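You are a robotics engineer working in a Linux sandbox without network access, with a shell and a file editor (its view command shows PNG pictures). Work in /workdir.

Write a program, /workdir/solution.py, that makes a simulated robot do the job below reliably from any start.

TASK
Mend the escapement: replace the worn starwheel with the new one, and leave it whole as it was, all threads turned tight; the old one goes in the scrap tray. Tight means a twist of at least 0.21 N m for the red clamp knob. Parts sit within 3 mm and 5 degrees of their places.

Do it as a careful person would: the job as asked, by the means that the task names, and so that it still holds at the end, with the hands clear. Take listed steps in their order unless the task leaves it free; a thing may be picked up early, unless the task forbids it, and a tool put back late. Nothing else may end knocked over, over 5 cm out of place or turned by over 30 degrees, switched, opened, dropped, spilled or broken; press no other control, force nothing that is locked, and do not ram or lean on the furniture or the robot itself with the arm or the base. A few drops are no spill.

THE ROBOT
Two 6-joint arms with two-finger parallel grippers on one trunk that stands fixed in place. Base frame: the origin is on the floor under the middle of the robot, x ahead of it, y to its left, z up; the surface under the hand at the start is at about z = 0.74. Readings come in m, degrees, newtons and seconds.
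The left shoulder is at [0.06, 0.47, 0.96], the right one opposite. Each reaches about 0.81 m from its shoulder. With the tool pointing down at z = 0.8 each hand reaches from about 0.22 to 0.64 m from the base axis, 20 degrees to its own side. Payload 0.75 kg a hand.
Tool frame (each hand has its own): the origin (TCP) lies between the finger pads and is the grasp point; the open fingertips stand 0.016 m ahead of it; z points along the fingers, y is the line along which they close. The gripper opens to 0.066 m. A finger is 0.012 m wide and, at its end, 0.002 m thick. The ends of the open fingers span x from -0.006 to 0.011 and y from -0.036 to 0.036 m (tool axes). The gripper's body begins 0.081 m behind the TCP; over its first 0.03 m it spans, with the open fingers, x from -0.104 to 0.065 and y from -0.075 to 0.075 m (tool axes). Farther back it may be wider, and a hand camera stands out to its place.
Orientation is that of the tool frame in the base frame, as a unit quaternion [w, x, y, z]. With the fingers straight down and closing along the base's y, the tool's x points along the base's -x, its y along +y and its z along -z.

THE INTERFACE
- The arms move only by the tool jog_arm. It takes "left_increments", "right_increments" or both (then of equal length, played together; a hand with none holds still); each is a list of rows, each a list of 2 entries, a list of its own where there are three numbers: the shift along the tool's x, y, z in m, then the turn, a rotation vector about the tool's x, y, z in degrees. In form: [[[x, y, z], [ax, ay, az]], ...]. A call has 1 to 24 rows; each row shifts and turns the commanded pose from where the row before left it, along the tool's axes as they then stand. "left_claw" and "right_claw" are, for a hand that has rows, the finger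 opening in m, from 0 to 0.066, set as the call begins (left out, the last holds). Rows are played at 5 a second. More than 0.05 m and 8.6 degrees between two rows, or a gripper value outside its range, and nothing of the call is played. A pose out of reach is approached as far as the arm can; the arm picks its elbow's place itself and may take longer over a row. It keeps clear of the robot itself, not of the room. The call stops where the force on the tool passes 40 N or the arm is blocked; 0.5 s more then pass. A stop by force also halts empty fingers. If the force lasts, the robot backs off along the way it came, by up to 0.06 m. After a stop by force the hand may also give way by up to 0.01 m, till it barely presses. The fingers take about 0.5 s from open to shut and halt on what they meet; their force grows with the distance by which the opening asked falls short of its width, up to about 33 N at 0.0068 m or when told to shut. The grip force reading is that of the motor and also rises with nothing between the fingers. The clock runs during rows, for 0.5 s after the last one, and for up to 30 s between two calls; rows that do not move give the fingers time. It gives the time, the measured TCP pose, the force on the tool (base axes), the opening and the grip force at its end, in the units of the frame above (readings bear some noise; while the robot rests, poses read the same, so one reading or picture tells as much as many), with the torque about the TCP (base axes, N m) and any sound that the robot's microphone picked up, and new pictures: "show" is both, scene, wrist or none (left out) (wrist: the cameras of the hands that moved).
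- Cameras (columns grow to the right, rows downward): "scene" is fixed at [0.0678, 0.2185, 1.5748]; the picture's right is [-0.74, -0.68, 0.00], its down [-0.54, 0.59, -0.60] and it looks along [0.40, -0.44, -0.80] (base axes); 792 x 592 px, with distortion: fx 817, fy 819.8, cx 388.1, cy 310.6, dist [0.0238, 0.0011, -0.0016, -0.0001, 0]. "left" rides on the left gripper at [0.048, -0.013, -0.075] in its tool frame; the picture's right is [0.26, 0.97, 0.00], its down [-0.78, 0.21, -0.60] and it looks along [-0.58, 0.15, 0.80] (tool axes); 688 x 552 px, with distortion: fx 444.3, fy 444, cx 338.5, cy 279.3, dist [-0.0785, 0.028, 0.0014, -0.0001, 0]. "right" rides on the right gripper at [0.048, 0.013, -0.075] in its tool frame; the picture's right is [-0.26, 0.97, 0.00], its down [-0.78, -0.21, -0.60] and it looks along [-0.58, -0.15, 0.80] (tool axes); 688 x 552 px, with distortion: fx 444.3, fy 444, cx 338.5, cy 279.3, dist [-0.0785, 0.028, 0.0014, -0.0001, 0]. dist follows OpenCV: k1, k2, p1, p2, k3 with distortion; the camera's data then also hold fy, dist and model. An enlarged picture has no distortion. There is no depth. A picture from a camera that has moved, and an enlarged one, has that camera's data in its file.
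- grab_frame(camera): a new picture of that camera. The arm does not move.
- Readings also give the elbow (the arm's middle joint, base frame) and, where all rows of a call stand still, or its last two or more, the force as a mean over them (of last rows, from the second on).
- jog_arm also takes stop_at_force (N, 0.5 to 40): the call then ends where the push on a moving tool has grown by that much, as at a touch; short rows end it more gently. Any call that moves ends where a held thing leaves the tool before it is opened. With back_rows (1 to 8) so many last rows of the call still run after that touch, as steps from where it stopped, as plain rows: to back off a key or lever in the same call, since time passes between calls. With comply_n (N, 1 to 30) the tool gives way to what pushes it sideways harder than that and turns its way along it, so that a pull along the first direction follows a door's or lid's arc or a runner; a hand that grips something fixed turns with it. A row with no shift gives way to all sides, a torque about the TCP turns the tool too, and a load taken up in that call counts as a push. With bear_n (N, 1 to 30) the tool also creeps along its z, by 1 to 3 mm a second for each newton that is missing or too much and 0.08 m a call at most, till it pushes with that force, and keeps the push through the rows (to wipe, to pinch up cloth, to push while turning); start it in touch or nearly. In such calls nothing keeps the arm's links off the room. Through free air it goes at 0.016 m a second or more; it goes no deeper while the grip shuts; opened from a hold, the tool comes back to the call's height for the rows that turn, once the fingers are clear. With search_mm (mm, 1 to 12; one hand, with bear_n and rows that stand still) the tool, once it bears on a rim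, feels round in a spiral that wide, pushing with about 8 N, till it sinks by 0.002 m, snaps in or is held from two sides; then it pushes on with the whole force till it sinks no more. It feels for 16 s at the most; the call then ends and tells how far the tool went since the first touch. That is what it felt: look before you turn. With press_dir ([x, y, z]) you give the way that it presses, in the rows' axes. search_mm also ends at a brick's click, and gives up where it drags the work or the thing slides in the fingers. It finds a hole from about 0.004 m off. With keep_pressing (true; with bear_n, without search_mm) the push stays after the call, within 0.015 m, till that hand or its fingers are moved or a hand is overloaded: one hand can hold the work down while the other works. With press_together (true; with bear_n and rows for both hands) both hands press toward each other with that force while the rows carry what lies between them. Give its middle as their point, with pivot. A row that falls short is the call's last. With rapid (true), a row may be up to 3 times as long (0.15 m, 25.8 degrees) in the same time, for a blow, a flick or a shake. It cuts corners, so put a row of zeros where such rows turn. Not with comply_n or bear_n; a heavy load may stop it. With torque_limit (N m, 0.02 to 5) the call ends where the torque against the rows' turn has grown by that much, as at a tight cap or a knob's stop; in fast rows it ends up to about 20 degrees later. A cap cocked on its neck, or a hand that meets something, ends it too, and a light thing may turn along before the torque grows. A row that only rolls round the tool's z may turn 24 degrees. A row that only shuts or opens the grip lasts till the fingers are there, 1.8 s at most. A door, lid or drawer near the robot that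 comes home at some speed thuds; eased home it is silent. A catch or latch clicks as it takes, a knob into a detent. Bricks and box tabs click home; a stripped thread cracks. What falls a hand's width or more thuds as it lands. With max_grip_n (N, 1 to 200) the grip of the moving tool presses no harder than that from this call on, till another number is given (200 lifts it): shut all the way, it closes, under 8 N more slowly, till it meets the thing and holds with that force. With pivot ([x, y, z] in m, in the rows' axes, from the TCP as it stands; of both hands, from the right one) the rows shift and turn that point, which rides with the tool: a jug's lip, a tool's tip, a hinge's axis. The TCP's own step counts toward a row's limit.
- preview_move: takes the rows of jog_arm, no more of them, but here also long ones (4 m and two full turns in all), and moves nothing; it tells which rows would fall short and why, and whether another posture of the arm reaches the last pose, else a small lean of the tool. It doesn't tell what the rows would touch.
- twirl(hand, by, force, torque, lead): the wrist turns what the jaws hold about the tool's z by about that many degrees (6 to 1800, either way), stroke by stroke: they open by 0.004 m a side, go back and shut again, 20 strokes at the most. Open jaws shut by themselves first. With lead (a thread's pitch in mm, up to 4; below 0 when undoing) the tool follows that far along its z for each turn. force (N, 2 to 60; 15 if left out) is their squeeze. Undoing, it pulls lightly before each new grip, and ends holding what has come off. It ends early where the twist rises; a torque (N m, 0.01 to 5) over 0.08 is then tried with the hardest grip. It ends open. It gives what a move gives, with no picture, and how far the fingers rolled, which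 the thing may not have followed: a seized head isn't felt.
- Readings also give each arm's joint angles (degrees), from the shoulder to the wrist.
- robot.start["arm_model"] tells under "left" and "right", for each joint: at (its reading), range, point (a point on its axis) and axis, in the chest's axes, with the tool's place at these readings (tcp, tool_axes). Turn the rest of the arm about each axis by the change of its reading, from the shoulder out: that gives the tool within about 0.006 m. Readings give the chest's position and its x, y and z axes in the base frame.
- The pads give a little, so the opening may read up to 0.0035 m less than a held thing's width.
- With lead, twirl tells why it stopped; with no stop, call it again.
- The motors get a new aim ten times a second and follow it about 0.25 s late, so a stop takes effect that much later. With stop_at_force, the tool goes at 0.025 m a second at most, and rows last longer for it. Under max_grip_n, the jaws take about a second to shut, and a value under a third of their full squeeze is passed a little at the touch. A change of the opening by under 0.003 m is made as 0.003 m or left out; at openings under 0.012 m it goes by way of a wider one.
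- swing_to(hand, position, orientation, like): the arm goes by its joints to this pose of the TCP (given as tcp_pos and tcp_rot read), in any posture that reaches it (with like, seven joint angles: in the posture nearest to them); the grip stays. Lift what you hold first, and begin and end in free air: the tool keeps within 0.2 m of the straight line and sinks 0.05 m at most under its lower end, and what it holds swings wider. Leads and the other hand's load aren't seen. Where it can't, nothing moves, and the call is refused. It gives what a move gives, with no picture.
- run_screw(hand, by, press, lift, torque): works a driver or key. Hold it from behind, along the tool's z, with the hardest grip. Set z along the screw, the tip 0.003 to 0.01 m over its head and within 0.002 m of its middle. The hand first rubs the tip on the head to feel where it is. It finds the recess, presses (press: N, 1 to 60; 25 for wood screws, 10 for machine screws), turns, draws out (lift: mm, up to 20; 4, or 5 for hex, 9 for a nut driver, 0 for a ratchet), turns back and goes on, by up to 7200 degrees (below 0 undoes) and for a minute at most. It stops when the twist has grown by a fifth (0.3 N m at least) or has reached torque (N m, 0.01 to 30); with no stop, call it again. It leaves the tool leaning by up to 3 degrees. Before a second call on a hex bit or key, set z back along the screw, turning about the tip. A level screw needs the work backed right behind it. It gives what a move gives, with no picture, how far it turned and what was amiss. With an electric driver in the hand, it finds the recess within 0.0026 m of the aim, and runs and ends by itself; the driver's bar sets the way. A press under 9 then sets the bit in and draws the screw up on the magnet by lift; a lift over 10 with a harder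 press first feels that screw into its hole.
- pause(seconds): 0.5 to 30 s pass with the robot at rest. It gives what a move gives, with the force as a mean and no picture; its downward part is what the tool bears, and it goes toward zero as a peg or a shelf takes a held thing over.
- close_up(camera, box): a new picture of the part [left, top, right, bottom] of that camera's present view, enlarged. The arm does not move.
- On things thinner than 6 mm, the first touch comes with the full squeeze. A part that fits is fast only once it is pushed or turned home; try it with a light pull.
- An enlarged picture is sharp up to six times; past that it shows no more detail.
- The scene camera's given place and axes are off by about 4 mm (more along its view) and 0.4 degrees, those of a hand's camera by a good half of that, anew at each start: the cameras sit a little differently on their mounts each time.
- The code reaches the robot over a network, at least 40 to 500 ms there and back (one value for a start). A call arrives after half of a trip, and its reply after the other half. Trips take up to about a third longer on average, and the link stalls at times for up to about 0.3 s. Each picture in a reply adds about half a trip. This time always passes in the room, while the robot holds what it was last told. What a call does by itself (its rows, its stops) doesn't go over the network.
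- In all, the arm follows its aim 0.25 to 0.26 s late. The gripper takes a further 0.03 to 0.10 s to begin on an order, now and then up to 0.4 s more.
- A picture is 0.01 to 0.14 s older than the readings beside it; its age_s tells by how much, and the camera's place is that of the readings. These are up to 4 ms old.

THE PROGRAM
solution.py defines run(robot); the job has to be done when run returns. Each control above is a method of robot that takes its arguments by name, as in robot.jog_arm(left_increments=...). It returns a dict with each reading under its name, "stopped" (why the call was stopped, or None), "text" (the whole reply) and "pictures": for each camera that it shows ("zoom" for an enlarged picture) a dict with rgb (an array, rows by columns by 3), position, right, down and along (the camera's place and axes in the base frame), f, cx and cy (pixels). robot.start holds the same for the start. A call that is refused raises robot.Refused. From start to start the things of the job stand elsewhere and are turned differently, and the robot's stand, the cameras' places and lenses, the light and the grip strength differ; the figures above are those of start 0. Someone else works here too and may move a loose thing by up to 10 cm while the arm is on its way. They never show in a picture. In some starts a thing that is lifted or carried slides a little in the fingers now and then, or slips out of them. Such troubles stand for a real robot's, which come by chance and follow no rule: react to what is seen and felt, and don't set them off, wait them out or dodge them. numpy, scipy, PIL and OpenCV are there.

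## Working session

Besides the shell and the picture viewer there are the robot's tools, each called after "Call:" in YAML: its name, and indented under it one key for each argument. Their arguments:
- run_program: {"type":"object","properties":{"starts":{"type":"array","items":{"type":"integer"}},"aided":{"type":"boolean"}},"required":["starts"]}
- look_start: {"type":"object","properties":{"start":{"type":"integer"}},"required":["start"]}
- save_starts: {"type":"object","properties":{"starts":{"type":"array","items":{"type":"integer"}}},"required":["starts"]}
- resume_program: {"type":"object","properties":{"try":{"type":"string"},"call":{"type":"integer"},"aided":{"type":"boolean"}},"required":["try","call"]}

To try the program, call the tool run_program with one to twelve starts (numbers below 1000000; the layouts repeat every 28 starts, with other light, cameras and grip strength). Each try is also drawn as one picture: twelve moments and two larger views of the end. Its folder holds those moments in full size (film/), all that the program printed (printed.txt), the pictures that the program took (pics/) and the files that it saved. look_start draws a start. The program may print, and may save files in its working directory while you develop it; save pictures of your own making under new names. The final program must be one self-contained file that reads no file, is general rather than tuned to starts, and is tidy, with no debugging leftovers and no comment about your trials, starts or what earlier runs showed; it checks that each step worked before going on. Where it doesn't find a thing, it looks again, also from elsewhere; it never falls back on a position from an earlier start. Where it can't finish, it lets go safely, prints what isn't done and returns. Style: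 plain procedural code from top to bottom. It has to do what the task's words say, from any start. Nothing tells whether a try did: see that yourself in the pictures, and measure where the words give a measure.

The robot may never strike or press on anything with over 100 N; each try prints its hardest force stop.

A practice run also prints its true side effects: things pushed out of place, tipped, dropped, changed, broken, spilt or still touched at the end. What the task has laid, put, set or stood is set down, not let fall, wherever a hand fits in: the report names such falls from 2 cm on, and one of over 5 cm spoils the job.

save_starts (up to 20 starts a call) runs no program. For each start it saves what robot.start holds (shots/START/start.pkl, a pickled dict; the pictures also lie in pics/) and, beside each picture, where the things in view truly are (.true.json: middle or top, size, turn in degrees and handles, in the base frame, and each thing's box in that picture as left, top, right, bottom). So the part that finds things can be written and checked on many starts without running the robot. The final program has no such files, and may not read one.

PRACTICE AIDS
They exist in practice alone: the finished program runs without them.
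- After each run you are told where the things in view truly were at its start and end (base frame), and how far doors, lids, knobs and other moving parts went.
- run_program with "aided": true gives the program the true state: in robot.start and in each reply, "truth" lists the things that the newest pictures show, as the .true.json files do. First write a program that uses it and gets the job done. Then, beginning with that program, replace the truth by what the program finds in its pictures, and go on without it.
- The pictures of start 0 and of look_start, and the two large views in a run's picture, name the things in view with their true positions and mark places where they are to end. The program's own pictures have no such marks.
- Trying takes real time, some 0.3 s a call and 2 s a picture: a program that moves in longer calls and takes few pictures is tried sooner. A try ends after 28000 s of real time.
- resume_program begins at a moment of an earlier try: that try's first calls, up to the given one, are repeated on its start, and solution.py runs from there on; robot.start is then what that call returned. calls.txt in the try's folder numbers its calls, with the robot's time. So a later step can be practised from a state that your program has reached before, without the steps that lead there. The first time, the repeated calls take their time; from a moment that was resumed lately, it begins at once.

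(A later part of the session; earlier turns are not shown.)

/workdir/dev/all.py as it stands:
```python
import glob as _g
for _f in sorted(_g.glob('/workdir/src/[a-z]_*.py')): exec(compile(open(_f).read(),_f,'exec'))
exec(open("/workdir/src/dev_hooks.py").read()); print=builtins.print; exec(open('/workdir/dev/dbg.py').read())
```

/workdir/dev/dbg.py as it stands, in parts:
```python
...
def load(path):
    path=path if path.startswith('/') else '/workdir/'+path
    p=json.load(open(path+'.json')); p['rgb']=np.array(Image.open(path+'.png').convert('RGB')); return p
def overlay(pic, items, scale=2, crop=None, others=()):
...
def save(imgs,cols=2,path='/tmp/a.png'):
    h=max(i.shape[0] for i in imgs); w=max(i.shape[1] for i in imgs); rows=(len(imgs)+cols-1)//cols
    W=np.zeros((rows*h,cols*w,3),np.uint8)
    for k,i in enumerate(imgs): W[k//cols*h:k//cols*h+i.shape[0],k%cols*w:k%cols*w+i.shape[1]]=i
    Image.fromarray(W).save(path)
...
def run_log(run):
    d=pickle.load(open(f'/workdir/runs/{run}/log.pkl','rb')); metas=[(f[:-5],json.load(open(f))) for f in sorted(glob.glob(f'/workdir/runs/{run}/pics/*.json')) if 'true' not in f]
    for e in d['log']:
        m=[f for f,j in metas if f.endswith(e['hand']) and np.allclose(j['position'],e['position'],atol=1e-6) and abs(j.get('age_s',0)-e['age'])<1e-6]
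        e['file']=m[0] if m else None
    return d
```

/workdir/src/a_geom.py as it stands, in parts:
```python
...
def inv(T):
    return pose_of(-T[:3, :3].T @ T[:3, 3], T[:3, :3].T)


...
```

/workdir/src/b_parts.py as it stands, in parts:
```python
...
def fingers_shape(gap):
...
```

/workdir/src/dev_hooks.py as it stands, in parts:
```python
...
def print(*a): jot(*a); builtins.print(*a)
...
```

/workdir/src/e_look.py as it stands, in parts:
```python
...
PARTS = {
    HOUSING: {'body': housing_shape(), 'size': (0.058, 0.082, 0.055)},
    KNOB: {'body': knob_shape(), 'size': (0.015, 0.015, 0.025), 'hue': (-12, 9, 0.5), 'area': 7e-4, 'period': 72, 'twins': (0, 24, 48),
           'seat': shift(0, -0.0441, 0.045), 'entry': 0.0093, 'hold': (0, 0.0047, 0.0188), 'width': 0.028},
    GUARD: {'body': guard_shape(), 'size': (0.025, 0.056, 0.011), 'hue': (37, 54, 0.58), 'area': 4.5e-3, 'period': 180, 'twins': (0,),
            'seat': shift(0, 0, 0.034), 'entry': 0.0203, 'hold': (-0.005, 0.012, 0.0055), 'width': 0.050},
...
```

Call:
run_program:
  starts: [5,6,10,14,16,17,18,19,20,21,22,23]
  aided: true

```text
start 5: the program ran to its end; ended at 568 s after 343 calls; force stops 0; side effects: none; picture: runs/014_start5/film.png
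truly, at the start (base frame, m): new starwheel middle [0.385, 0.174, 0.755], turned 128.0 degrees; yellow guard middle [0.44, 0.02, 0.779], turned -90.0 degrees; red clamp knob middle [0.44, -0.024, 0.797], turned -90.0 degrees; worn starwheel middle [0.44, 0.02, 0.781], turned -90.0 degrees; scrap top [0.497, -0.174, 0.744], turned -82.0 degrees; scrap tray middle [0.497, -0.174, 0.754], turned -82.0 degrees
truly, at the end (base frame, m): new starwheel middle [0.44, 0.02, 0.781], turned 90.0 degrees; yellow guard middle [0.44, 0.019, 0.779], turned -90.0 degrees; red clamp knob middle [0.44, -0.024, 0.797], turned -76.0 degrees; worn starwheel middle [0.498, -0.172, 0.759], turned -112.0 degrees; scrap top [0.497, -0.174, 0.744], turned -82.0 degrees; blue gripper unit middle [0.529, -0.465, 0.765], turned 98.0 degrees; scrap tray middle [0.497, -0.174, 0.754], turned -82.0 degrees; blue gripper unit middle [0.531, -0.566, 0.765], turned -82.0 degrees
The red clamp knob was turned tight with 0.40 N m.
The escapement is mended.

start 6: the program ran to its end; ended at 785 s after 378 calls; force stops 0; side effects: none; picture: runs/014_start6/film.png
truly, at the start (base frame, m): new starwheel middle [0.279, 0.078, 0.755], turned -25.0 degrees; yellow guard middle [0.44, 0.02, 0.779], turned -90.0 degrees; red clamp knob middle [0.44, -0.024, 0.797], turned -90.0 degrees; worn starwheel middle [0.44, 0.02, 0.781], turned -90.0 degrees; scrap top [0.516, -0.191, 0.744], turned -79.0 degrees; scrap tray middle [0.516, -0.191, 0.754], turned -79.0 degrees; leaflet middle [0.734, -0.14, 0.873], turned -100.0 degrees; blue gripper unit middle [0.529, -0.465, 0.765], turned 98.0 degrees; black star knob middle [0.62, -0.465, 0.75], turned -90.0 degrees
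truly, at the end (base frame, m): new starwheel middle [0.44, 0.02, 0.781], turned 0.0 degrees; yellow guard middle [0.44, 0.02, 0.78], turned -90.0 degrees; red clamp knob middle [0.539, -0.018, 0.752], turned 25.0 degrees; worn starwheel middle [0.521, -0.189, 0.759], turned -109.0 degrees; scrap top [0.516, -0.191, 0.744], turned -79.0 degrees; blue gripper unit middle [0.529, -0.465, 0.765], turned 98.0 degrees; scrap tray middle [0.516, -0.191, 0.754], turned -79.0 degrees; blue gripper unit middle [0.531, -0.565, 0.765], turned -82.0 degrees
Trying again: the fingers did not get round the yellow guard.
Trying again: something slipped out of the left hand.
Trying again: the red clamp knob is not seen on its stud.
Stopped: there is no room within reach for the red clamp knob.
Not done: the red clamp knob is not tight on the housing.

start 10: the program ran to its end; ended at 610 s after 327 calls; force stops 0; side effects: none; picture: runs/014_start10/film.png
truly, at the start (base frame, m): new starwheel middle [0.397, 0.203, 0.755], turned 132.0 degrees; yellow guard middle [0.39, 0.02, 0.779], turned -90.0 degrees; red clamp knob middle [0.39, -0.024, 0.797], turned -90.0 degrees; worn starwheel middle [0.39, 0.02, 0.781], turned -90.0 degrees; scrap top [0.435, -0.208, 0.744], turned -63.0 degrees; scrap tray middle [0.435, -0.208, 0.754], turned -63.0 degrees; leaflet middle [0.691, 0.037, 0.873], turned -97.0 degrees
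truly, at the end (base frame, m): new starwheel middle [0.39, 0.02, 0.781], turned 90.0 degrees; yellow guard middle [0.391, 0.02, 0.779], turned -90.0 degrees; red clamp knob middle [0.39, -0.024, 0.797], turned 102.0 degrees; worn starwheel middle [0.44, -0.206, 0.759], turned -108.0 degrees; scrap top [0.435, -0.208, 0.744], turned -63.0 degrees; scrap tray middle [0.435, -0.208, 0.754], turned -63.0 degrees; blue gripper unit middle [0.479, -0.465, 0.765], turned 98.0 degrees; black star knob middle [0.57, -0.465, 0.75], turned -90.0 degrees
The red clamp knob was turned tight with 0.39 N m.
The escapement is mended.

start 14: the program ran to its end; ended at 384 s after 192 calls; force stops 0; side effects: none; picture: runs/014_start14/film.png
truly, at the start (base frame, m): new starwheel middle [0.306, 0.097, 0.755], turned -126.0 degrees; yellow guard middle [0.39, 0.02, 0.779], turned -90.0 degrees; red clamp knob middle [0.39, -0.024, 0.797], turned -90.0 degrees; worn starwheel middle [0.39, 0.02, 0.781], turned -90.0 degrees; scrap top [0.524, -0.153, 0.744], turned -72.0 degrees; scrap tray middle [0.524, -0.153, 0.754], turned -72.0 degrees
truly, at the end (base frame, m): new starwheel middle [0.358, 0.156, 0.755], turned -119.0 degrees; yellow guard middle [0.275, -0.078, 0.746], turned -89.0 degrees; red clamp knob middle [0.286, 0.024, 0.752], turned -3.0 degrees; worn starwheel middle [0.527, -0.152, 0.759], turned -117.0 degrees; scrap top [0.524, -0.153, 0.744], turned -72.0 degrees; blue gripper unit middle [0.479, -0.465, 0.765], turned 98.0 degrees; blue gripper unit middle [0.481, -0.566, 0.765], turned -82.0 degrees; scrap tray middle [0.524, -0.153, 0.754], turned -72.0 degrees; black star knob middle [0.57, -0.465, 0.75], turned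 -90.0 degrees
Trying again: the new starwheel is not in the fingers as it should be.
Trying again: the new starwheel is not in the fingers as it should be.
Trying again: the new starwheel is not in the fingers as it should be.
Trying again: the new starwheel is not in the fingers as it should be.
Trying again: the new starwheel is not in the fingers as it should be.
Trying again: the new starwheel is not in the fingers as it should be.
Trying again: the new starwheel is not in the fingers as it should be.
Trying again: the new starwheel is not in the fingers as it should be.
Trying again: the new starwheel is not in the fingers as it should be.
Trying again: the new starwheel is not in the fingers as it should be.
Stopped: the new starwheel could not be put on the housing.
Not done: the new starwheel is not on the housing.
Not done: the yellow guard is not on the housing.
Not done: the red clamp knob is not tight on the housing.

start 16: the program ran to its end; ended at 503 s after 254 calls; force stops 3, the hardest at 40 N; side effects: none; picture: runs/014_start16/film.png
truly, at the start (base frame, m): new starwheel middle [0.51, 0.25, 0.755], turned 35.0 degrees; yellow guard middle [0.44, 0.07, 0.779], turned -90.0 degrees; red clamp knob middle [0.44, 0.026, 0.797], turned -90.0 degrees; worn starwheel middle [0.44, 0.07, 0.781], turned -90.0 degrees; scrap top [0.498, -0.157, 0.744], turned -78.0 degrees; scrap tray middle [0.498, -0.157, 0.754], turned -78.0 degrees; blue gripper unit middle [0.529, -0.415, 0.765], turned 98.0 degrees
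truly, at the end (base frame, m): new starwheel middle [0.51, 0.25, 0.755], turned 35.0 degrees; yellow guard middle [0.326, 0.167, 0.746], turned -90.0 degrees; worn starwheel middle [0.44, 0.07, 0.781], turned -90.0 degrees; scrap top [0.498, -0.157, 0.744], turned -78.0 degrees; scrap tray middle [0.498, -0.157, 0.754], turned -78.0 degrees; leaflet middle [0.778, -0.056, 0.873], turned -107.0 degrees; blue gripper unit middle [0.529, -0.415, 0.765], turned 98.0 degrees; black star knob middle [0.62, -0.415, 0.75], turned -90.0 degrees; blue gripper unit middle [0.531, -0.515, 0.765], turned -82.0 degrees
Trying again: the worn starwheel is not where it was.
Trying again: the left hand met something on its way.
Trying again: the fingers did not get round the worn starwheel.
Trying again: the worn starwheel is not where it was.
Trying again: the fingers did not get round the worn starwheel.
Trying again: the worn starwheel is not where it was.
Trying again: the right hand met something on its way.
Trying again: the worn starwheel is not where it was.
Trying again: the worn starwheel is not where it was.
Trying again: the worn starwheel is not where it was.
Stopped: the worn starwheel could not be put in the tray.
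Not done: the worn starwheel is not in the tray.
Not done: the new starwheel is not on the housing.
Not done: the yellow guard is not on the housing.
Not done: the red clamp knob is not tight on the housing.

start 17: the program ran to its end; ended at 711 s after 440 calls; force stops 0; side effects: none; picture: runs/014_start17/film.png
truly, at the start (base frame, m): new starwheel middle [0.292, -0.052, 0.755], turned 155.0 degrees; yellow guard middle [0.34, 0.07, 0.779], turned -90.0 degrees; red clamp knob middle [0.34, 0.026, 0.797], turned -90.0 degrees; worn starwheel middle [0.34, 0.07, 0.781], turned -90.0 degrees; scrap top [0.453, -0.097, 0.744], turned -62.0 degrees; scrap tray middle [0.453, -0.097, 0.754], turned -62.0 degrees
truly, at the end (base frame, m): new starwheel middle [0.34, 0.07, 0.781], turned 180.0 degrees; yellow guard middle [0.34, 0.07, 0.78], turned -90.0 degrees; red clamp knob middle [0.234, 0.066, 0.752], turned -12.0 degrees; worn starwheel middle [0.454, -0.096, 0.759], turned -108.0 degrees; scrap top [0.453, -0.097, 0.744], turned -62.0 degrees; blue gripper unit middle [0.429, -0.415, 0.765], turned 98.0 degrees; blue gripper unit middle [0.431, -0.516, 0.765], turned -82.0 degrees; black star knob middle [0.52, -0.415, 0.75], turned -90.0 degrees; scrap tray middle [0.453, -0.097, 0.754], turned -62.0 degrees; red clamp bar middle [0.52, -0.51, 0.746], turned -95.0 degrees
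Trying again: the fingers did not get round the yellow guard.
Trying again: the fingers did not get round the red clamp knob.
Trying again: the fingers did not get round the red clamp knob.
Trying again: the fingers did not get round the red clamp knob.
Trying again: the fingers did not get round the red clamp knob.
Trying again: the fingers did not get round the red clamp knob.
Trying again: the fingers did not get round the red clamp knob.
Trying again: the red clamp knob is not where it was.
Stopped: there is no room within reach for the red clamp knob.
Not done: the red clamp knob is not tight on the housing.

start 18: the program ran to its end; ended at 549 s after 328 calls; force stops 0; side effects: none; picture: runs/014_start18/film.png
truly, at the start (base frame, m): new starwheel middle [0.277, -0.016, 0.755], turned -132.0 degrees; yellow guard middle [0.44, -0.08, 0.779], turned -90.0 degrees; red clamp knob middle [0.44, -0.124, 0.797], turned -90.0 degrees; worn starwheel middle [0.44, -0.08, 0.781], turned -90.0 degrees; scrap top [0.52, -0.266, 0.744], turned -111.0 degrees; scrap tray middle [0.52, -0.266, 0.754], turned -111.0 degrees
truly, at the end (base frame, m): new starwheel middle [0.44, -0.08, 0.781], turned -90.0 degrees; yellow guard middle [0.441, -0.08, 0.779], turned -90.0 degrees; red clamp knob middle [0.44, -0.124, 0.797], turned -48.0 degrees; worn starwheel middle [0.522, -0.267, 0.759], turned -111.0 degrees; scrap top [0.52, -0.266, 0.744], turned -111.0 degrees; scrap tray middle [0.52, -0.266, 0.754], turned -111.0 degrees
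The red clamp knob was turned tight with 0.41 N m.
The escapement is mended.

start 19: the program ran to its end; ended at 520 s after 296 calls; force stops 0; side effects: none; picture: runs/014_start19/film.png
truly, at the start (base frame, m): new starwheel middle [0.375, 0.105, 0.755], turned 65.0 degrees; yellow guard middle [0.44, -0.03, 0.779], turned -90.0 degrees; red clamp knob middle [0.44, -0.074, 0.797], turned -90.0 degrees; worn starwheel middle [0.44, -0.03, 0.781], turned -90.0 degrees; scrap top [0.468, -0.224, 0.744], turned -66.0 degrees; scrap tray middle [0.468, -0.224, 0.754], turned -66.0 degrees
truly, at the end (base frame, m): new starwheel middle [0.44, -0.03, 0.781], turned 90.0 degrees; yellow guard middle [0.44, -0.03, 0.78], turned -91.0 degrees; worn starwheel middle [0.471, -0.222, 0.759], turned -111.0 degrees; scrap top [0.468, -0.224, 0.744], turned -66.0 degrees; scrap tray middle [0.468, -0.224, 0.754], turned -66.0 degrees; blue gripper unit middle [0.529, -0.515, 0.765], turned 98.0 degrees
Trying again: something slipped out of the right hand.
Trying again: something slipped out of the right hand.
Trying again: the fingers did not get round the new starwheel.
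Trying again: the red clamp knob is not where it was.
Stopped: the red clamp knob was not found.
Not done: the red clamp knob is not tight on the housing.

start 20: the program ran to its end; ended at 738 s after 394 calls; force stops 1, the hardest at 60 N; side effects: none; picture: runs/014_start20/film.png
truly, at the start (base frame, m): new starwheel middle [0.478, 0.131, 0.755], turned -14.0 degrees; yellow guard middle [0.44, -0.03, 0.779], turned -90.0 degrees; red clamp knob middle [0.44, -0.074, 0.797], turned -90.0 degrees; worn starwheel middle [0.44, -0.03, 0.781], turned -90.0 degrees; scrap top [0.429, -0.25, 0.744], turned -94.0 degrees; scrap tray middle [0.429, -0.25, 0.754], turned -94.0 degrees; leaflet middle [0.758, -0.047, 0.873], turned -106.0 degrees; blue gripper unit middle [0.529, -0.515, 0.765], turned 98.0 degrees
truly, at the end (base frame, m): new starwheel middle [0.44, -0.03, 0.781], turned -90.0 degrees; yellow guard middle [0.44, -0.03, 0.779], turned -90.0 degrees; red clamp knob middle [0.44, -0.074, 0.797], turned 155.0 degrees; worn starwheel middle [0.431, -0.249, 0.759], turned -110.0 degrees; scrap top [0.43, -0.249, 0.744], turned -94.0 degrees; scrap tray middle [0.43, -0.249, 0.754], turned -94.0 degrees; blue gripper unit middle [0.529, -0.515, 0.765], turned 98.0 degrees
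Trying again: the fingers did not get round the yellow guard.
Trying again: something slipped out of the right hand.
Trying again: the left hand met something on its way.
Trying again: something slipped out of the right hand.
The red clamp knob was turned tight with 0.38 N m.
The escapement is mended.

start 21: the program ran to its end; ended at 571 s after 331 calls; force stops 0; side effects: none; picture: runs/014_start21/film.png
truly, at the start (base frame, m): new starwheel middle [0.268, 0.122, 0.755], turned -83.0 degrees; yellow guard middle [0.44, 0.02, 0.779], turned -90.0 degrees; red clamp knob middle [0.44, -0.024, 0.797], turned -90.0 degrees; worn starwheel middle [0.44, 0.02, 0.781], turned -90.0 degrees; scrap top [0.416, -0.206, 0.744], turned -50.0 degrees; scrap tray middle [0.416, -0.206, 0.754], turned -50.0 degrees; leaflet middle [0.747, -0.026, 0.873], turned -104.0 degrees
truly, at the end (base frame, m): new starwheel middle [0.44, 0.02, 0.781], turned -90.0 degrees; yellow guard middle [0.44, 0.02, 0.779], turned -90.0 degrees; red clamp knob middle [0.44, -0.024, 0.797], turned -78.0 degrees; worn starwheel middle [0.415, -0.207, 0.759], turned -111.0 degrees; scrap top [0.416, -0.206, 0.744], turned -50.0 degrees; scrap tray middle [0.416, -0.206, 0.754], turned -50.0 degrees; blue gripper unit middle [0.529, -0.465, 0.765], turned 98.0 degrees; blue gripper unit middle [0.531, -0.566, 0.765], turned -82.0 degrees
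The red clamp knob was turned tight with 0.38 N m.
The escapement is mended.

start 22: the program ran to its end; ended at 2105 s after 1243 calls; force stops 0; side effects: none; picture: runs/014_start22/film.png
truly, at the start (base frame, m): new starwheel middle [0.301, 0.142, 0.755], turned -74.0 degrees; yellow guard middle [0.44, -0.03, 0.779], turned -90.0 degrees; red clamp knob middle [0.44, -0.074, 0.797], turned -90.0 degrees; worn starwheel middle [0.44, -0.03, 0.781], turned -90.0 degrees; scrap top [0.517, -0.247, 0.744], turned -99.0 degrees
truly, at the end (base frame, m): new starwheel middle [0.44, -0.03, 0.781], turned -90.0 degrees; yellow guard middle [0.44, -0.03, 0.78], turned -90.0 degrees; red clamp knob middle [0.33, -0.023, 0.752], turned -3.0 degrees; worn starwheel middle [0.52, -0.246, 0.759], turned -113.0 degrees; scrap top [0.517, -0.247, 0.744], turned -99.0 degrees; scrap tray middle [0.517, -0.247, 0.754], turned -99.0 degrees; blue gripper unit middle [0.529, -0.515, 0.765], turned 98.0 degrees
Trying again: the yellow guard does not go home.
Trying again: the yellow guard does not go home.
Trying again: the yellow guard does not go home.
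Trying again: the yellow guard does not go home.
Trying again: the yellow guard does not go home.
Trying again: the yellow guard does not go home.
Trying again: the yellow guard does not go home.
Trying again: the yellow guard does not go home.
Trying again: the yellow guard does not go home.
Stopped: the yellow guard could not be put on the housing.
Not done: the red clamp knob is not tight on the housing.

start 23: the program ran to its end; ended at 635 s after 342 calls; force stops 0; side effects: none; picture: runs/014_start23/film.png
truly, at the start (base frame, m): new starwheel middle [0.285, 0.152, 0.755], turned 157.0 degrees; yellow guard middle [0.44, 0.12, 0.779], turned -90.0 degrees; red clamp knob middle [0.44, 0.076, 0.797], turned -90.0 degrees; worn starwheel middle [0.44, 0.12, 0.781], turned -90.0 degrees; scrap top [0.457, -0.082, 0.744], turned -122.0 degrees; scrap tray middle [0.457, -0.082, 0.754], turned -122.0 degrees; blue gripper unit middle [0.529, -0.365, 0.765], turned 98.0 degrees
truly, at the end (base frame, m): new starwheel middle [0.44, 0.12, 0.781], turned 180.0 degrees; yellow guard middle [0.44, 0.12, 0.779], turned -90.0 degrees; red clamp knob middle [0.44, 0.076, 0.797], turned -48.0 degrees; worn starwheel middle [0.459, -0.077, 0.759], turned -122.0 degrees; scrap top [0.457, -0.082, 0.744], turned -122.0 degrees; blue gripper unit middle [0.531, -0.465, 0.765], turned -82.0 degrees; scrap tray middle [0.457, -0.082, 0.754], turned -122.0 degrees
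The red clamp knob was turned tight with 0.39 N m.
The escapement is mended.
```

```bash
cd /workdir; grep -n -B22 -A32 "left the tool" runs/014_start6/notes.txt | cut -c1-190; tail -40 runs/014_start6/notes.txt | cut -c1-190
```

```text
110-   spot yellow guard [444.49  17.43 773.9   -0.01   0.17  -0.02] 0.995 221
111-===== recovered call 106 housing:444,18,740,-0 yellow:444,17,774,-0 worn:444,18,766,-0 new:281,78,740,64 scrap:523,-197,740,101 red:331,11,740,120
112-   spot scrap tray [ 522.33 -196.79  738.75   -0.48   -0.14  101.26] 0.915 173
113-   spot red clamp knob [332.74   7.42 734.17   0.61  -0.25  44.48] 0.407 50
114-   spot red clamp knob [746.81 -41.91 736.83   0.05  -0.05  19.03] 0.511 68
115-PLAN yellow guard on the table left -90.018 0 [400.   160.   740.     0.     0.    89.96]
116-   mount left [ 1.7   2.48  3.08 -0.03  0.09  0.02] 1.0 145
117-   see 249.4 housing [ 0.95 -0.1  -0.07  0.06  0.02 -0.05] 0.91 236 
118-   see 249.4 yellow guard [-0.17  0.07  0.16  0.07  0.01  0.03] 1.0 153 
119-      miss [ 1.19 -0.73  5.59] [ 0.06 -0.29  0.1 ]
120-      miss [-0.5  -0.84 -1.77] [-0.19  0.02 -0.24]
121-   see 254.8 housing [-0.12  0.18  0.4  -0.04  0.04  0.01] 0.94 196 
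122-   see 254.8 yellow guard [-0.16  0.07  0.18  0.04  0.01  0.02] 1.0 161 
123-      miss [-0.53  0.82  3.53] [ 0.26 -0.04  0.17]
124-   see 258.2 housing [ 0.22 -0.09 -0.27 -0.03  0.03  0.08] 0.91 177 
125-   see 258.2 yellow guard [-0.15  0.06  0.07  0.   -0.    0.  ] 0.99 155 
126-      miss [-0.32 -0.05  0.47] [0.14 0.17 0.1 ]
127-   see 261.6 housing [ 0.07  0.07  0.21  0.03 -0.09 -0.01] 0.67 112 
128-   see 261.6 yellow guard [-0.11  0.12  0.03 -0.04  0.01 -0.  ] 0.96 150 
129-   grasp miss [-0.22 -0.11  0.88]
130-   gripped t 264.1 tool [444.2   23.33 790.76] J [50.2, 60.2, 0.0, 42.7, -1.2, 75.8, -39.2] F [-5.8, 7.2, -0.5] [-0.12, -0.12, 0.0] gap 0.0495 32.7
131-   lifted t 265.6 tool [443.68  23.33 800.65] J [50.3, 59.1, 0.0, 42.8, -1.2, 76.6, -39.0] F [5.3, -7.2, -4.4] [-0.11, -0.03, 0.04] gap 0.0495 33.1
132:   !! 267.5 left stopped in row 4 (left hand): the held thing left the tool; the commanded pose is now the measured one []
133-Trying again: something slipped out of the left hand.
134-===== setback call 121 housing:444,18,740,-0 worn:444,18,766,-0 new:281,78,740,64 scrap:523,-197,740,101 red:331,11,740,120
135-   mount left [ 1.64  2.5   3.21 -0.03  0.1   0.02] 0.993 144
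136-   see 275.1 housing [-1.28 -0.06  0.04 -0.02  0.11 -0.04] 0.97 184 
137-   spot yellow guard [438.87  50.06 731.26  10.08  -2.4   92.78] 0.0 0
138-   spot yellow guard [ 697.71 -336.9   748.9    -0.94    4.48  164.75] 0.53 54
139-   spot yellow guard [444.54  17.76 773.77  -0.07   0.15   0.5 ] 1.0 207
140-===== recovered call 125 housing:444,18,740,-0 worn:444,18,766,-0 new:281,78,740,64 scrap:523,-197,740,101 red:331,11,740,120 yellow:445,18,774,0
141-   spot scrap tray [ 522.22 -196.63  738.9    -0.41   -0.13  101.3 ] 0.921 174
142-   spot red clamp knob [332.87   6.64 733.54   0.73  -0.34  45.43] 0.244 30
143-   spot red clamp knob [746.57 -41.54 736.79   0.04  -0.07  14.11] 0.489 65
144-PLAN yellow guard on the table left -89.502 0 [400.   160.   740.     0.     0.    89.96]
145-   mount left [ 1.63  2.51  3.25 -0.03  0.1   0.02] 1.0 145
146-   see 289.1 housing [ 0.53 -0.01 -0.14  0.   -0.01  0.03] 0.95 236 
147-   see 289.1 yellow guard [-0.1   0.01  0.29  0.06  0.    0.03] 1.0 158 
148-      miss [-0.64  0.53  4.11] [-0.23  0.01  0.36]
149-   see 292.6 housing [-0.04  0.08  0.24 -0.02 -0.01 -0.02] 0.94 193 
150-   see 292.6 yellow guard [-0.1   0.04  0.24  0.03  0.01  0.02] 1.0 157 
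151-      miss [0.37 0.65 1.26] [ 0.13 -0.06  0.08]
152-   see 296.0 housing [ 0.03  0.11 -0.13  0.01  0.01  0.05] 0.93 180 
153-   see 296.0 yellow guard [-0.1   0.05  0.19  0.02 -0.    0.04] 1.0 154 
154-      miss [ 1.19 -0.47  0.64] [-0.06 -0.24  0.29]
155-      miss [-0.59  0.91 -2.14] [ 0.02 -0.05  0.2 ]
156-      miss [ 0.59 -1.18 -0.65] [-0.3  -0.07 -0.04]
157-      miss [ 0.4  -0.68 -0.26] [-0.18 -0.2   0.08]
158-   see 305.6 housing [ 0.1   0.17 -0.18  0.03 -0.09 -0.03] 0.69 111 
159-   see 305.6 yellow guard [-0.04  0.11  0.21 -0.06  0.02  0.03] 0.98 149 
160-   grasp miss [0.12 0.06 0.07]
161-   gripped t 308.2 tool [444.48  22.81 790.9 ] J [50.2, 60.1, 0.0, 42.8, -1.1, 75.7, -38.7] F [-2.2, 2.9, 1.4] [-0.14, -0.11, -0.01] gap 0.0495 33.2
162-   lifted t 309.7 tool [444.36  22.9  800.11] J [50.2, 59.4, 0.0, 42.4, -1.2, 76.7, -38.6] F [7.8, -8.9, -4.0] [-0.16, -0.05, -0.06] gap 0.0495 32.4
163-   lifted t 311.5 tool [441.12  25.18 815.53] J [50.3, 58.1, 0.0, 41.9, -1.2, 79.5, -38.2] F [1.0, 0.4, -4.8] [-0.06, -0.07, -0.02] gap 0.0495 32.9
164-   see 312.5 housing [ 0.02 -0.05  0.38 -0.02 -0.   -0.01] 0.97 90 
   gripped t 669.8 tool [443.78 -26.71 813.39] J [48.6, 61.4, 0.0, 35.7, 1.2, 84.6, -160.1] F [1.9, 1.4, 0.2] [0.07, -0.15, -0.04] gap 0.0275 33.5
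   stroke t 674.6 tool [444.96 -24.42 819.85] J [48.6, 61.3, 0.0, 34.7, 1.3, 85.1, 159.4] F [0.6, 0.1, -1.3] [-0.04, 0.02, -0.03] gap 0.0266 33.0
   see 681.6 housing [-0.21  0.03 -0.21  0.03 -0.02  0.1 ] 0.99 95 
   see 681.6 red clamp knob [ 0.21 -0.17  1.48  0.02  0.02 -0.04] 0.04 5 BAD
Trying again: the red clamp knob is not seen on its stud.
===== setback call 340 housing:444,18,740,-0 scrap:522,-194,740,101 worn:525,-192,744,-19 new:444,18,766,90 yellow:444,18,774,-0 red:445,-27,791,-123
   mount right [ 0.73 -0.52 -0.42  0.08 -0.12 -0.17] 1.0 142
   see 695.5 housing [-0.86 -0.38 -0.06 -0.08  0.09  0.09] 0.78 268 
   spot red clamp knob [551.31 -28.09 738.11   1.95  -2.98  22.05] 0.25 32
   spot red clamp knob [832.17  33.65 736.74   2.25  -8.79  53.52] 0.787 37
   spot red clamp knob [519.76 -35.99 779.3    2.82   4.61  15.12] 0.246 29
   mount right [ 0.75 -0.52 -0.47  0.07 -0.11 -0.17] 0.958 136
   see 703.6 housing [ 0.88  0.09 -0.17  0.03 -0.1  -0.07] 0.93 323 
   spot red clamp knob [551.99 -25.58 729.21 -21.51  11.24  68.61] 0.333 44
   mount right [ 0.74 -0.52 -0.47  0.07 -0.11 -0.17] 0.908 129
   see 713.3 housing [-0.79  0.36  0.01  0.04  0.07 -0.02] 0.98 216 
   spot red clamp knob [542.25 -23.72 735.53  -5.58   5.58  10.85] 0.265 35
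   spot red clamp knob [847.07   6.92 742.64  11.56  -2.24  52.65] 0.556 69
   spot red clamp knob [519.72 -14.9  776.58  -5.04 -12.61  29.94] 0.218 26
   mount right [ 0.75 -0.52 -0.5   0.06 -0.11 -0.17] 0.979 139
   see 721.1 housing [-0.38 -0.31 -0.06 -0.07  0.01  0.1 ] 0.95 378 
   spot red clamp knob [554.45 -25.78 729.69  -2.49  -3.29  14.95] 0.306 37
   spot red clamp knob [773.59  19.91 752.81  12.61 -12.75 -10.78] 0.847 111
   spot red clamp knob [530.01 -32.62 770.52  13.23  -9.71  34.48] 0.277 33
===== recovered call 355 housing:444,18,740,-0 scrap:522,-194,740,101 worn:525,-192,744,-19 new:444,18,766,90 yellow:444,18,774,-0 red:774,20,753,-156
   spot scrap tray [ 522.86 -196.99  738.45   -0.44   -0.18  101.38] 0.915 173
   mount left [ 1.63  2.5   3.25 -0.03  0.09  0.02] 0.993 144
   see 735.7 housing [-0.12  1.66 -2.03  0.1  -0.22 -0.02] 0.91 352 
   mount right [ 0.75 -0.52 -0.5   0.06 -0.11 -0.17] 1.0 142
   see 745.0 housing [ 1.25  1.18 -0.89  0.07 -0.34  0.08] 0.92 310 
   mount left [ 1.61  2.5   3.27 -0.03  0.1   0.03] 0.931 135
   see 753.3 housing [-0.03 -0.87  0.82 -0.06 -0.03 -0.02] 1.0 26 BAD
   mount right [ 0.76 -0.52 -0.51  0.06 -0.11 -0.17] 1.0 142
   see 760.8 housing [0. 0. 0. 0. 0. 0.] 0.0 0 BAD
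   mount left [ 1.62  2.5   3.25 -0.03  0.1   0.03] 1.0 145
   see 768.7 housing [ 0.51 -2.47  1.45 -0.26  0.13  0.06] 0.92 397 
   mount right [ 0.76 -0.51 -0.51  0.06 -0.1  -0.17] 0.993 141
   see 777.0 housing [-0.36  0.92  2.06  0.16  0.36 -0.32] 0.95 409 
Stopped: there is no room within reach for the red clamp knob.
Not done: the red clamp knob is not tight on the housing.
```

```bash
cd /workdir; grep -n "red clamp knob held" runs/014_start6/notes.txt; awk '/red clamp knob held/{c++} c==2' runs/014_start6/notes.txt | head -60 | cut -c1-190; sed -n 85,108p runs/014_start6/notes.txt | cut -c1-170
```

```text
78:===== red clamp knob held call 80 housing:444,18,740,-0 yellow:444,18,774,-0 worn:444,18,766,-0 new:281,78,740,64 scrap:523,-197,740,101
377:===== red clamp knob held call 312 housing:444,18,740,-0 scrap:522,-194,740,101 worn:525,-192,744,-19 new:444,18,766,90 yellow:444,18,774,-0
===== red clamp knob held call 312 housing:444,18,740,-0 scrap:522,-194,740,101 worn:525,-192,744,-19 new:444,18,766,90 yellow:444,18,774,-0
   see 630.2 housing [-1.88  0.5   0.87  0.02  0.35  0.01] 0.91 176 
   see 630.2 held red clamp knob [-0.   -0.08 -0.05 -0.23 -0.07  0.06] 0.79 89 
      miss [ 0.73 -2.   -1.47] [-0.16  0.04 -0.16]
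      miss [0.3  0.91 4.26] [ 0.06 -0.15 -0.15]
      miss [-0.29  1.33  0.37] [ 0.22 -0.18  0.09]
      miss [-0.08 -0.08 -1.56] [ 0.03 -0.02  0.18]
   see 639.4 housing [ 0.02 -0.29 -0.03 -0.01  0.1  -0.01] 0.98 179 
   see 639.4 held red clamp knob [ 0.01 -0.01 -0.01 -0.03 -0.03 -0.1 ] 0.81 92 
   hover [ 0.76 13.07] [-0.18 -0.74 13.07 -0.49  0.07  0.14]
      miss [ 0.57  0.15 -0.14] [ 0.01 -0.16 -0.26]
   see 642.8 housing [ 0.12 -0.01  0.11 -0.    0.03 -0.01] 0.96 180 
   see 642.8 held red clamp knob [ 0.01 -0.01  0.02  0.01  0.   -0.05] 0.83 94 
   hover [ 0.69 13.35] [ 0.33 -0.61 13.35 -0.61  0.01  0.21]
      down 10.3 [ 0.1  -0.4  10.33 -0.68 -0.07  0.19] [-5.0, -6.9, -0.1]
      down 7.3 [-1.01  0.33 10.77 -0.51  0.2  -0.21] [-1.2, -1.9, -1.5]
      down 4.3 [-0.55  0.29  7.29 -0.47  0.32  0.26] [-5.7, -5.6, 1.0]
      down 1.3 [-0.67  0.33  7.27 -0.45  0.11  0.02] [-7.4, -10.2, 7.2]
   see 653.2 housing [ 0.18  0.04 -0.05  0.01  0.02 -0.04] 0.97 173 
   see 653.2 held red clamp knob [ 0.93 -0.35 -0.46 -1.61 -3.64  0.67] 0.78 87 
   stopped [ 0.34 -0.18  6.87 -2.03 -3.55  0.75]
===== red clamp knob in call 328 housing:444,18,740,-0 scrap:522,-194,740,101 worn:525,-192,744,-19 new:444,18,766,90 yellow:444,18,774,-0
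   stroke t 658.4 tool [445.53 -26.66 816.13] J [48.5, 61.9, 0.0, 34.2, 1.2, 85.8, 159.8] F [-3.1, -4.0, 1.1] [0.05, -0.05, 0.02] gap 0.0266 32.6
   see 665.6 housing [ 0.74  0.77  0.21  0.19 -0.12 -0.02] 0.99 94 
   see 665.6 red clamp knob [ -0.52   0.51  -1.36  -0.04  -0.05 -19.3 ] 0.84 97 
   knob height [ 0.24 -0.04  5.8 ]
      miss [0.36 0.52 1.32] [0.03 0.02 0.15]
   gripped t 669.8 tool [443.78 -26.71 813.39] J [48.6, 61.4, 0.0, 35.7, 1.2, 84.6, -160.1] F [1.9, 1.4, 0.2] [0.07, -0.15, -0.04] gap 0.0275 33.5
   stroke t 674.6 tool [444.96 -24.42 819.85] J [48.6, 61.3, 0.0, 34.7, 1.3, 85.1, 159.4] F [0.6, 0.1, -1.3] [-0.04, 0.02, -0.03] gap 0.0266 33.0
   see 681.6 housing [-0.21  0.03 -0.21  0.03 -0.02  0.1 ] 0.99 95 
   see 681.6 red clamp knob [ 0.21 -0.17  1.48  0.02  0.02 -0.04] 0.04 5 BAD
Trying again: the red clamp knob is not seen on its stud.
===== setback call 340 housing:444,18,740,-0 scrap:522,-194,740,101 worn:525,-192,744,-19 new:444,18,766,90 yellow:444,18,774,-0 red:445,-27,791,-123
   mount right [ 0.73 -0.52 -0.42  0.08 -0.12 -0.17] 1.0 142
   see 695.5 housing [-0.86 -0.38 -0.06 -0.08  0.09  0.09] 0.78 268 
   spot red clamp knob [551.31 -28.09 738.11   1.95  -2.98  22.05] 0.25 32
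   spot red clamp knob [832.17  33.65 736.74   2.25  -8.79  53.52] 0.787 37
   spot red clamp knob [519.76 -35.99 779.3    2.82   4.61  15.12] 0.246 29
   mount right [ 0.75 -0.52 -0.47  0.07 -0.11 -0.17] 0.958 136
   see 703.6 housing [ 0.88  0.09 -0.17  0.03 -0.1  -0.07] 0.93 323 
   spot red clamp knob [551.99 -25.58 729.21 -21.51  11.24  68.61] 0.333 44
   mount right [ 0.74 -0.52 -0.47  0.07 -0.11 -0.17] 0.908 129
   see 713.3 housing [-0.79  0.36  0.01  0.04  0.07 -0.02] 0.98 216 
   spot red clamp knob [542.25 -23.72 735.53  -5.58   5.58  10.85] 0.265 35
   spot red clamp knob [847.07   6.92 742.64  11.56  -2.24  52.65] 0.556 69
   spot red clamp knob [519.72 -14.9  776.58  -5.04 -12.61  29.94] 0.218 26
   mount right [ 0.75 -0.52 -0.5   0.06 -0.11 -0.17] 0.979 139
   see 721.1 housing [-0.38 -0.31 -0.06 -0.07  0.01  0.1 ] 0.95 378 
   spot red clamp knob [554.45 -25.78 729.69  -2.49  -3.29  14.95] 0.306 37
   spot red clamp knob [773.59  19.91 752.81  12.61 -12.75 -10.78] 0.847 111
   spot red clamp knob [530.01 -32.62 770.52  13.23  -9.71  34.48] 0.277 33
===== recovered call 355 housing:444,18,740,-0 scrap:522,-194,740,101 worn:525,-192,744,-19 new:444,18,766,90 yellow:444,18,774,-0 red:774,20,753,-156
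   spot scrap tray [ 522.86 -196.99  738.45   -0.44   -0.18  101.38] 0.915 173
   mount left [ 1.63  2.5   3.25 -0.03  0.09  0.02] 0.993 144
   see 735.7 housing [-0.12  1.66 -2.03  0.1  -0.22 -0.02] 0.91 352 
   mount right [ 0.75 -0.52 -0.5   0.06 -0.11 -0.17] 1.0 142
   see 745.0 housing [ 1.25  1.18 -0.89  0.07 -0.34  0.08] 0.92 310 
   mount left [ 1.61  2.5   3.27 -0.03  0.1   0.03] 0.931 135
   see 753.3 housing [-0.03 -0.87  0.82 -0.06 -0.03 -0.02] 1.0 26 BAD
   mount right [ 0.76 -0.52 -0.51  0.06 -0.11 -0.17] 1.0 142
===== red clamp knob on the table call 89 housing:444,18,740,-0 yellow:444,18,774,-0 worn:444,18,766,-0 new:281,78,740,64 scrap:523,-197,740,101 red:331,11,740,120
   spot scrap tray [ 522.25 -196.62  738.93   -0.4    -0.17  101.34] 0.915 173
   spot red clamp knob [332.5    6.98 733.31   0.75   0.13  43.17] 0.537 66
   spot red clamp knob [748.78 -40.44 737.01   0.     0.6   32.79] 0.512 65
PLAN yellow guard on the table left -90.042 0 [400.   160.   740.     0.     0.    89.96]
   mount left [ 1.7   2.47  3.06 -0.02  0.06  0.02] 0.903 131
   see 214.1 housing [-1.38  1.55 -0.04 -0.36 -1.84  0.54] 0.81 157 
   see 214.1 yellow guard [-0.1   0.21  0.05 -0.02 -0.01  0.01] 0.52 77 BAD
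      miss [ 0.76 -0.94 -3.33] [0.45 0.44 0.3 ]
   see 217.6 housing [-0.55  0.77  0.04 -0.11 -0.01  0.02] 0.83 153 
   see 217.6 yellow guard [-0.07  0.35  0.03  0.02 -0.02  0.06] 0.51 82 BAD
      miss [-0.11  0.09 -0.83] [-0.1   0.03 -0.11]
   see 221.0 housing [-0.22  0.24 -0.25  0.06 -0.    0.01] 0.82 133 
   see 221.0 yellow guard [-0.04  0.01  0.01  0.04  0.    0.03] 0.51 81 BAD
      miss [-0.22 -0.02 -1.31] [ 0.07  0.12 -0.  ]
   see 224.4 housing [ 0.06 -4.59  0.32 -0.05 -0.29  0.06] 0.9 137 
   see 224.4 yellow guard [ 0.12 -0.09 -0.09  0.04  0.11 -0.01] 0.98 164 
   grasp miss [-0.33 -4.57 -0.8 ]
Trying again: the fingers did not get round the yellow guard.
===== setback call 101 housing:444,18,740,-0 yellow:444,18,774,-0 worn:444,18,766,-0 new:281,78,740,64 scrap:523,-197,740,101 red:331,11,740,120
   mount left [ 1.7   2.48  3.05 -0.02  0.08  0.03] 0.993 144
   see 233.3 housing [-0.44 -1.24 -0.25  0.02  0.16 -0.12] 0.75 270 
   spot yellow guard [440.13  48.88 731.21   9.68  -2.48  92.78] 0.0 0
   spot yellow guard [ 701.87 -342.4   737.06   12.51   16.09   20.26] 0.374 105
```

```bash
cd /workdir; cat > /tmp/t.py <<'E'
import sys
exec(open('/workdir/dev/all.py').read())
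run=sys.argv[1]; ts=[float(t) for t in sys.argv[2].split(',')]; sc=float(sys.argv[3]) if len(sys.argv)>3 else .75
d=run_log(run); ims=[]
for t in ts:
    es=[e for e in d['log'] if abs(e['time']-t)<.06]
    pic=load(es[0]['file']); items=[(PARTS[e['name'].replace('held ','')]['body'],e['seen']['pose']) for e in es]
    ims.append(overlay(pic,items,1,others=[(fingers_shape(es[0]['gap']),inv(es[0]['mount']),.001)]))
save([cv2.resize(i,None,fx=sc,fy=sc,interpolation=cv2.INTER_AREA) for i in ims],min(len(ims),int(1600/688/sc)))
E
cp /tmp/t.py dev/show.py; python dev/show.py 014_start6 681.6,695.5,713.3
```

```text
(no output)
```

View /tmp/a.png

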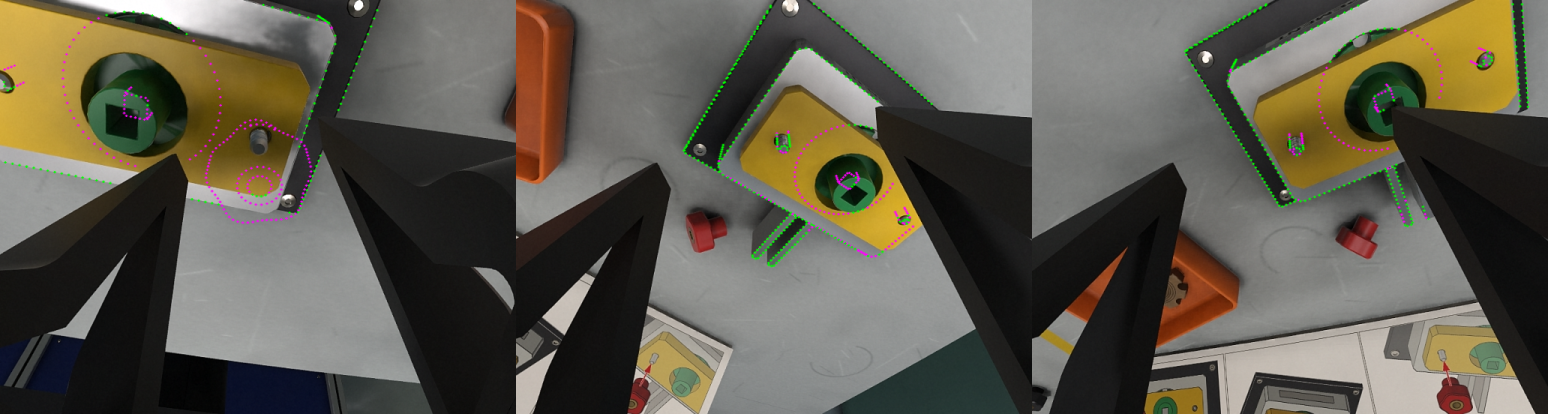

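```bash
cd /workdir; cat > /tmp/k.py <<'E'
import glob,re,sys
for d in sorted(sum([glob.glob(f'/workdir/runs/{a}*') for a in sys.argv[1:]],[])):
    f=d+'/notes.txt' if glob.glob(d+'/notes.txt') else d+'/printed.txt'
    L=open(f).read().split('\n')
    idx=[i for i,l in enumerate(L) if 'red clamp knob in call' in l]
    for i in idx:
        out=[re.sub(r'\s+',' ',L[i-1]).split('[')[1].split()[2]]; z=None
        for l in L[i+1:]:
            if l.startswith('====='): break
            m=re.search(r'(gripped|stroke) t .*tool \[(.*?)\].*F \[(.*?)\]',l)
            if m:
                zz=float(m[2].split()[2]); F=float(m[3].split(',')[2])
                if m[1]=='stroke' and z: out.append(f'({zz-z:+.1f},F{F:.0f})')
                z=zz
            if 'knob height' in l: out.append(l.split('[')[1].strip(' ]').split()[2])
        print(d.split('/')[-1],' '.join(out))
    out=[]
    for l in L:
        if 'knob held' in l: break
        if 'knob height' in l: out.append(l.split('[')[1].strip(' ]').split()[2])
        if 'rise' in l: out.append('r'+l.split('[')[1].strip(' ]').split()[2].strip(']'))
    print('      undo',' '.join(out))
E
cp /tmp/k.py dev/knob.py; python dev/knob.py 012 013 014
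```

```text
012_start1 7.25 5.56 (-0.9,F4) 4.75 (-0.8,F-8) 3.94 (-1.0,F1) 3.25 (-0.7,F-5) 2.36 (-1.0,F0) 1.37 (-0.6,F0) 0.6 (-0.6,F1)
      undo 0.36 1.22 2.01 3.05 r0.21 3.8 r0.31 4.7 r0.2 5.73 r2.24 5.88 r3.63
012_start2 5.99 4.94 (-0.6,F0) 4.25 (-0.9,F2) 4.46 (-0.6,F-4) 2.9 (-1.0,F-1) 1.81 (-0.8,F1) 1.3 (-1.1,F0) 0.08 (-0.2,F2)
      undo 0.75 1.58 1.66 2.46 4.18 r0.49 5.26 r0.09 5.95 r2.52
012_start3 7.04 5.35 (-0.9,F0) 4.57 (-0.8,F-3) 3.8 (-0.7,F-0) 3.05 (-0.8,F-0) 2.21 (-0.7,F0) 1.4 (-1.1,F0) 0.38 (-0.4,F1)
      undo 0.17 1.22 1.86 2.86 3.79 r0.31 4.72 r0.31 5.66 r4.24
012_start4 6.03 3.49 (-0.6,F-6) 3.89 (-0.6,F-8) 3.32 (-0.9,F-4) 2.97 (-1.0,F-0) 1.81 (-0.9,F-8) 1.54 (-0.8,F0) 0.17 (-0.2,F-1)
      undo 0.92 1.56 2.31 3.48 r0.2 4.19 r0.2 4.57 r0.2 4.61 r2.38 5.67 r3.47
013_start0 5.9 5.28 (-0.7,F1) 4.6 (-0.6,F-7) 3.8 (-0.9,F-0) 3.06 (-0.7,F0) 2.17 (-0.8,F-1) 1.36 (-1.0,F7) 0.32 (-0.3,F2)
      undo 0.21 1.26 2. 2.95 3.71 r0.2 4.74 r0.1 5.66 r3.19
      undo -0.08 1.02 1.78 2.77 3.62 r0.09 4.49 r0.1 5.5 r3.78
013_start11 6.59 5.63 (-0.9,F2) 4.64 (-0.9,F-3) 3.81 (-0.8,F0) 3.23 (-1.0,F4) 2.39 (-0.9,F-4) 1.44 (-1.1,F2) 0.39 (-0.7,F-0)
      undo 0.1 1.08 1.82 3.01 r0.19 3.69 r0.1 4.67 r0.09 5.64 r5.42
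013_start12 5.93 6.22 (-0.7,F0) 5.45 (-0.5,F-4) 4.66 (-1.0,F1) 3.86 (-0.4,F-1) 3. (-0.6,F1) 1.91 (-0.8,F-1) 1.13 (-0.7,F-0)
      undo 0.11 1.05 1.93 2.86 3.73 r0.2 4.38 r0.29 5.29 r3.69
013_start13 6.13 6.01 (-1.1,F0) 5.32 (-1.2,F3) 4.34 (-0.7,F0) 3.65 (-0.7,F2) 2.67 (-0.6,F-1) 1.87 (-1.2,F-1) 0.84 (-0.5,F1)
      undo 0.55 1.53 2.44 3.21 r0.09 4.25 r-0.01 5.11 r0.19 5.95 r7.33
      undo 0.27 1.17 1.94 3.03 r0.29 3.71 r0.2 4.65 r0.1 5.58 r2.31 5.68 r1.73 5.84 r2.3 5.92 r2.22 5.91 r1.81 5.76 r2.3 5.74 r2.72
013_start15 5.95 5.65 (-0.8,F1) 4.88 (-0.6,F1) 3.95 (-0.8,F-2) 3.14 (-0.8,F1) 2.25 (-0.8,F-1) 1.38 (-0.8,F-6) 0.42 (-0.1,F5)
      undo 0.31 1.44 2.43 3.32 r0.2 4.15 r0.2 5. r0.2 5.93 r3.91
      undo 
      undo 0.32 1.26 2.12 3.06 r-0.01 4. r0. 4.85 r-0. 5.82 r2.77
013_start7 6.69 6.02 (-1.1,F3) 4.41 (-1.1,F-1) 3.85 (-0.5,F-2) 3.53 (-0.7,F-5) 2.31 (-0.7,F5) 1.67 (-0.9,F0) 0.46 (-0.6,F-0)
      undo -0.3 1.6 2.4 2.82 3.07 r0.31 4.27 r0.1 5.49 r2.53
013_start8 6.44 6.14 (-1.0,F5) 5.25 (-1.0,F-1) 4.2 (-0.6,F-6) 3.34 (-1.0,F-0) 2.38 (-0.6,F-1) 1.77 (-1.1,F7) 0.81 (-0.7,F5)
      undo 0.35 1.41 2.34 3.13 r0.18 4.11 r-0. 4.89 r0.21 5.78 r2.51
013_start9 5.83 5.63 (-0.7,F4) 4.86 (-0.6,F-6) 3.97 (-0.8,F-1) 3.16 (-0.7,F3) 2.2 (-1.0,F0) 1.3 (-0.7,F-0) 0.4 (-0.3,F4)
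      undo 0.48 1.4 2.35 3.26 r0. 4.11 r0.11 4.82 r0.11 5.94 r3.61
014_start10 6.97 5.45 (-0.9,F-5) 4.78 (-0.8,F4) 3.67 (-0.7,F-2) 2.95 (-1.0,F2) 2.24 (-0.8,F-4) 1.53 (-1.0,F-2) 0.6 (-0.8,F0)
      undo 0.08 0.96 1.87 2.68 3.64 r-0. 4.48 r0.1 5.45 r2.48 5.72 r2.89
      undo 0.24 1.08 1.9 2.85 3.71 r0.2 4.69 r0.3 5.46 r4.3
      undo 0.58 1.41 2.28 3.17 r-0.01 4.06 r0.18 4.89 r0.18 5.86 r5.61
      undo 0.1 1.25 2.03 2.93 3.83 r0.21 4.68 r0.12 5.48 r2.91
014_start18 6.04 5.45 (-0.9,F5) 4.54 (-0.8,F0) 3.52 (-1.0,F-1) 2.96 (-0.6,F-3) 2.18 (-0.7,F1) 1.36 (-0.7,F4) 0.15 (-0.3,F0)
      undo 0.95 1.75 1.85 3.26 r0.41 4.09 r0.21 4.94 r0.21 6.13 r2.83
      undo 0.71 1.45 1.55 2.98 3.6 r0.1 5.02 r0.08 5.16 r6.13
014_start20 far: 5.54 (-1.0,F5) 4.86 (-0.6,F1) 2.45 (-0.3,F-8) 3.16 (-1.1,F3) 2.19 (-0.6,F-4) 2.74 (-0.7,F-0) 0.91 (-1.0,F-1)
      undo 0.99 1.03 2.45 2.81 4.2 r0.09 4.77 r0.08 5.03 r3.13
014_start21 5.97 5.31 (-1.3,F2) 4.67 (-0.7,F-8) 3.71 (-1.3,F5) 3.46 (-0.4,F-6) 2.3 (-1.2,F-0) 1.6 (-1.2,F2) 0.55 (-0.5,F-4)
      undo 0.59 1.17 1.99 2.5 3.13 r0.1 4.66 r0.01 5.65 r4.41
      undo 0.35 1.21 1.91 2.93 3.87 r0.1 4.65 r0.21 5.51 r3.32
014_start23 5.98 5.52 (-0.7,F-2) 4.66 (-0.7,F-4) 3.97 (-0.6,F-2) 2.93 (-0.7,F1) 2.12 (-1.0,F0) 1.32 (-1.0,F3) 0.41 (-0.1,F4)
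      undo 0.6 1.47 2.47 3.31 r0.2 4.21 r0.31 5.01 r0.21 5.93 r7.18
014_start5 5.92 5.3 (-0.9,F0) 4.72 (-0.7,F-6) 4.16 (-1.0,F-0) 2.92 (-1.0,F7) 2.32 (-0.9,F-0) 1.55 (-1.1,F1) 0.67 (-0.2,F1)
      undo 0.44 1.29 2.33 3.04 r0.2 3.95 r0.1 4.82 r0.3 5.61 r3.3
014_start6 6.87 5.8 (+6.5,F-1)
      undo 0.44 1.26 2.21 3.05 r0.08 3.94 r0. 4.88 r0.1 5.74 r2.39 6.19 r3.49
```

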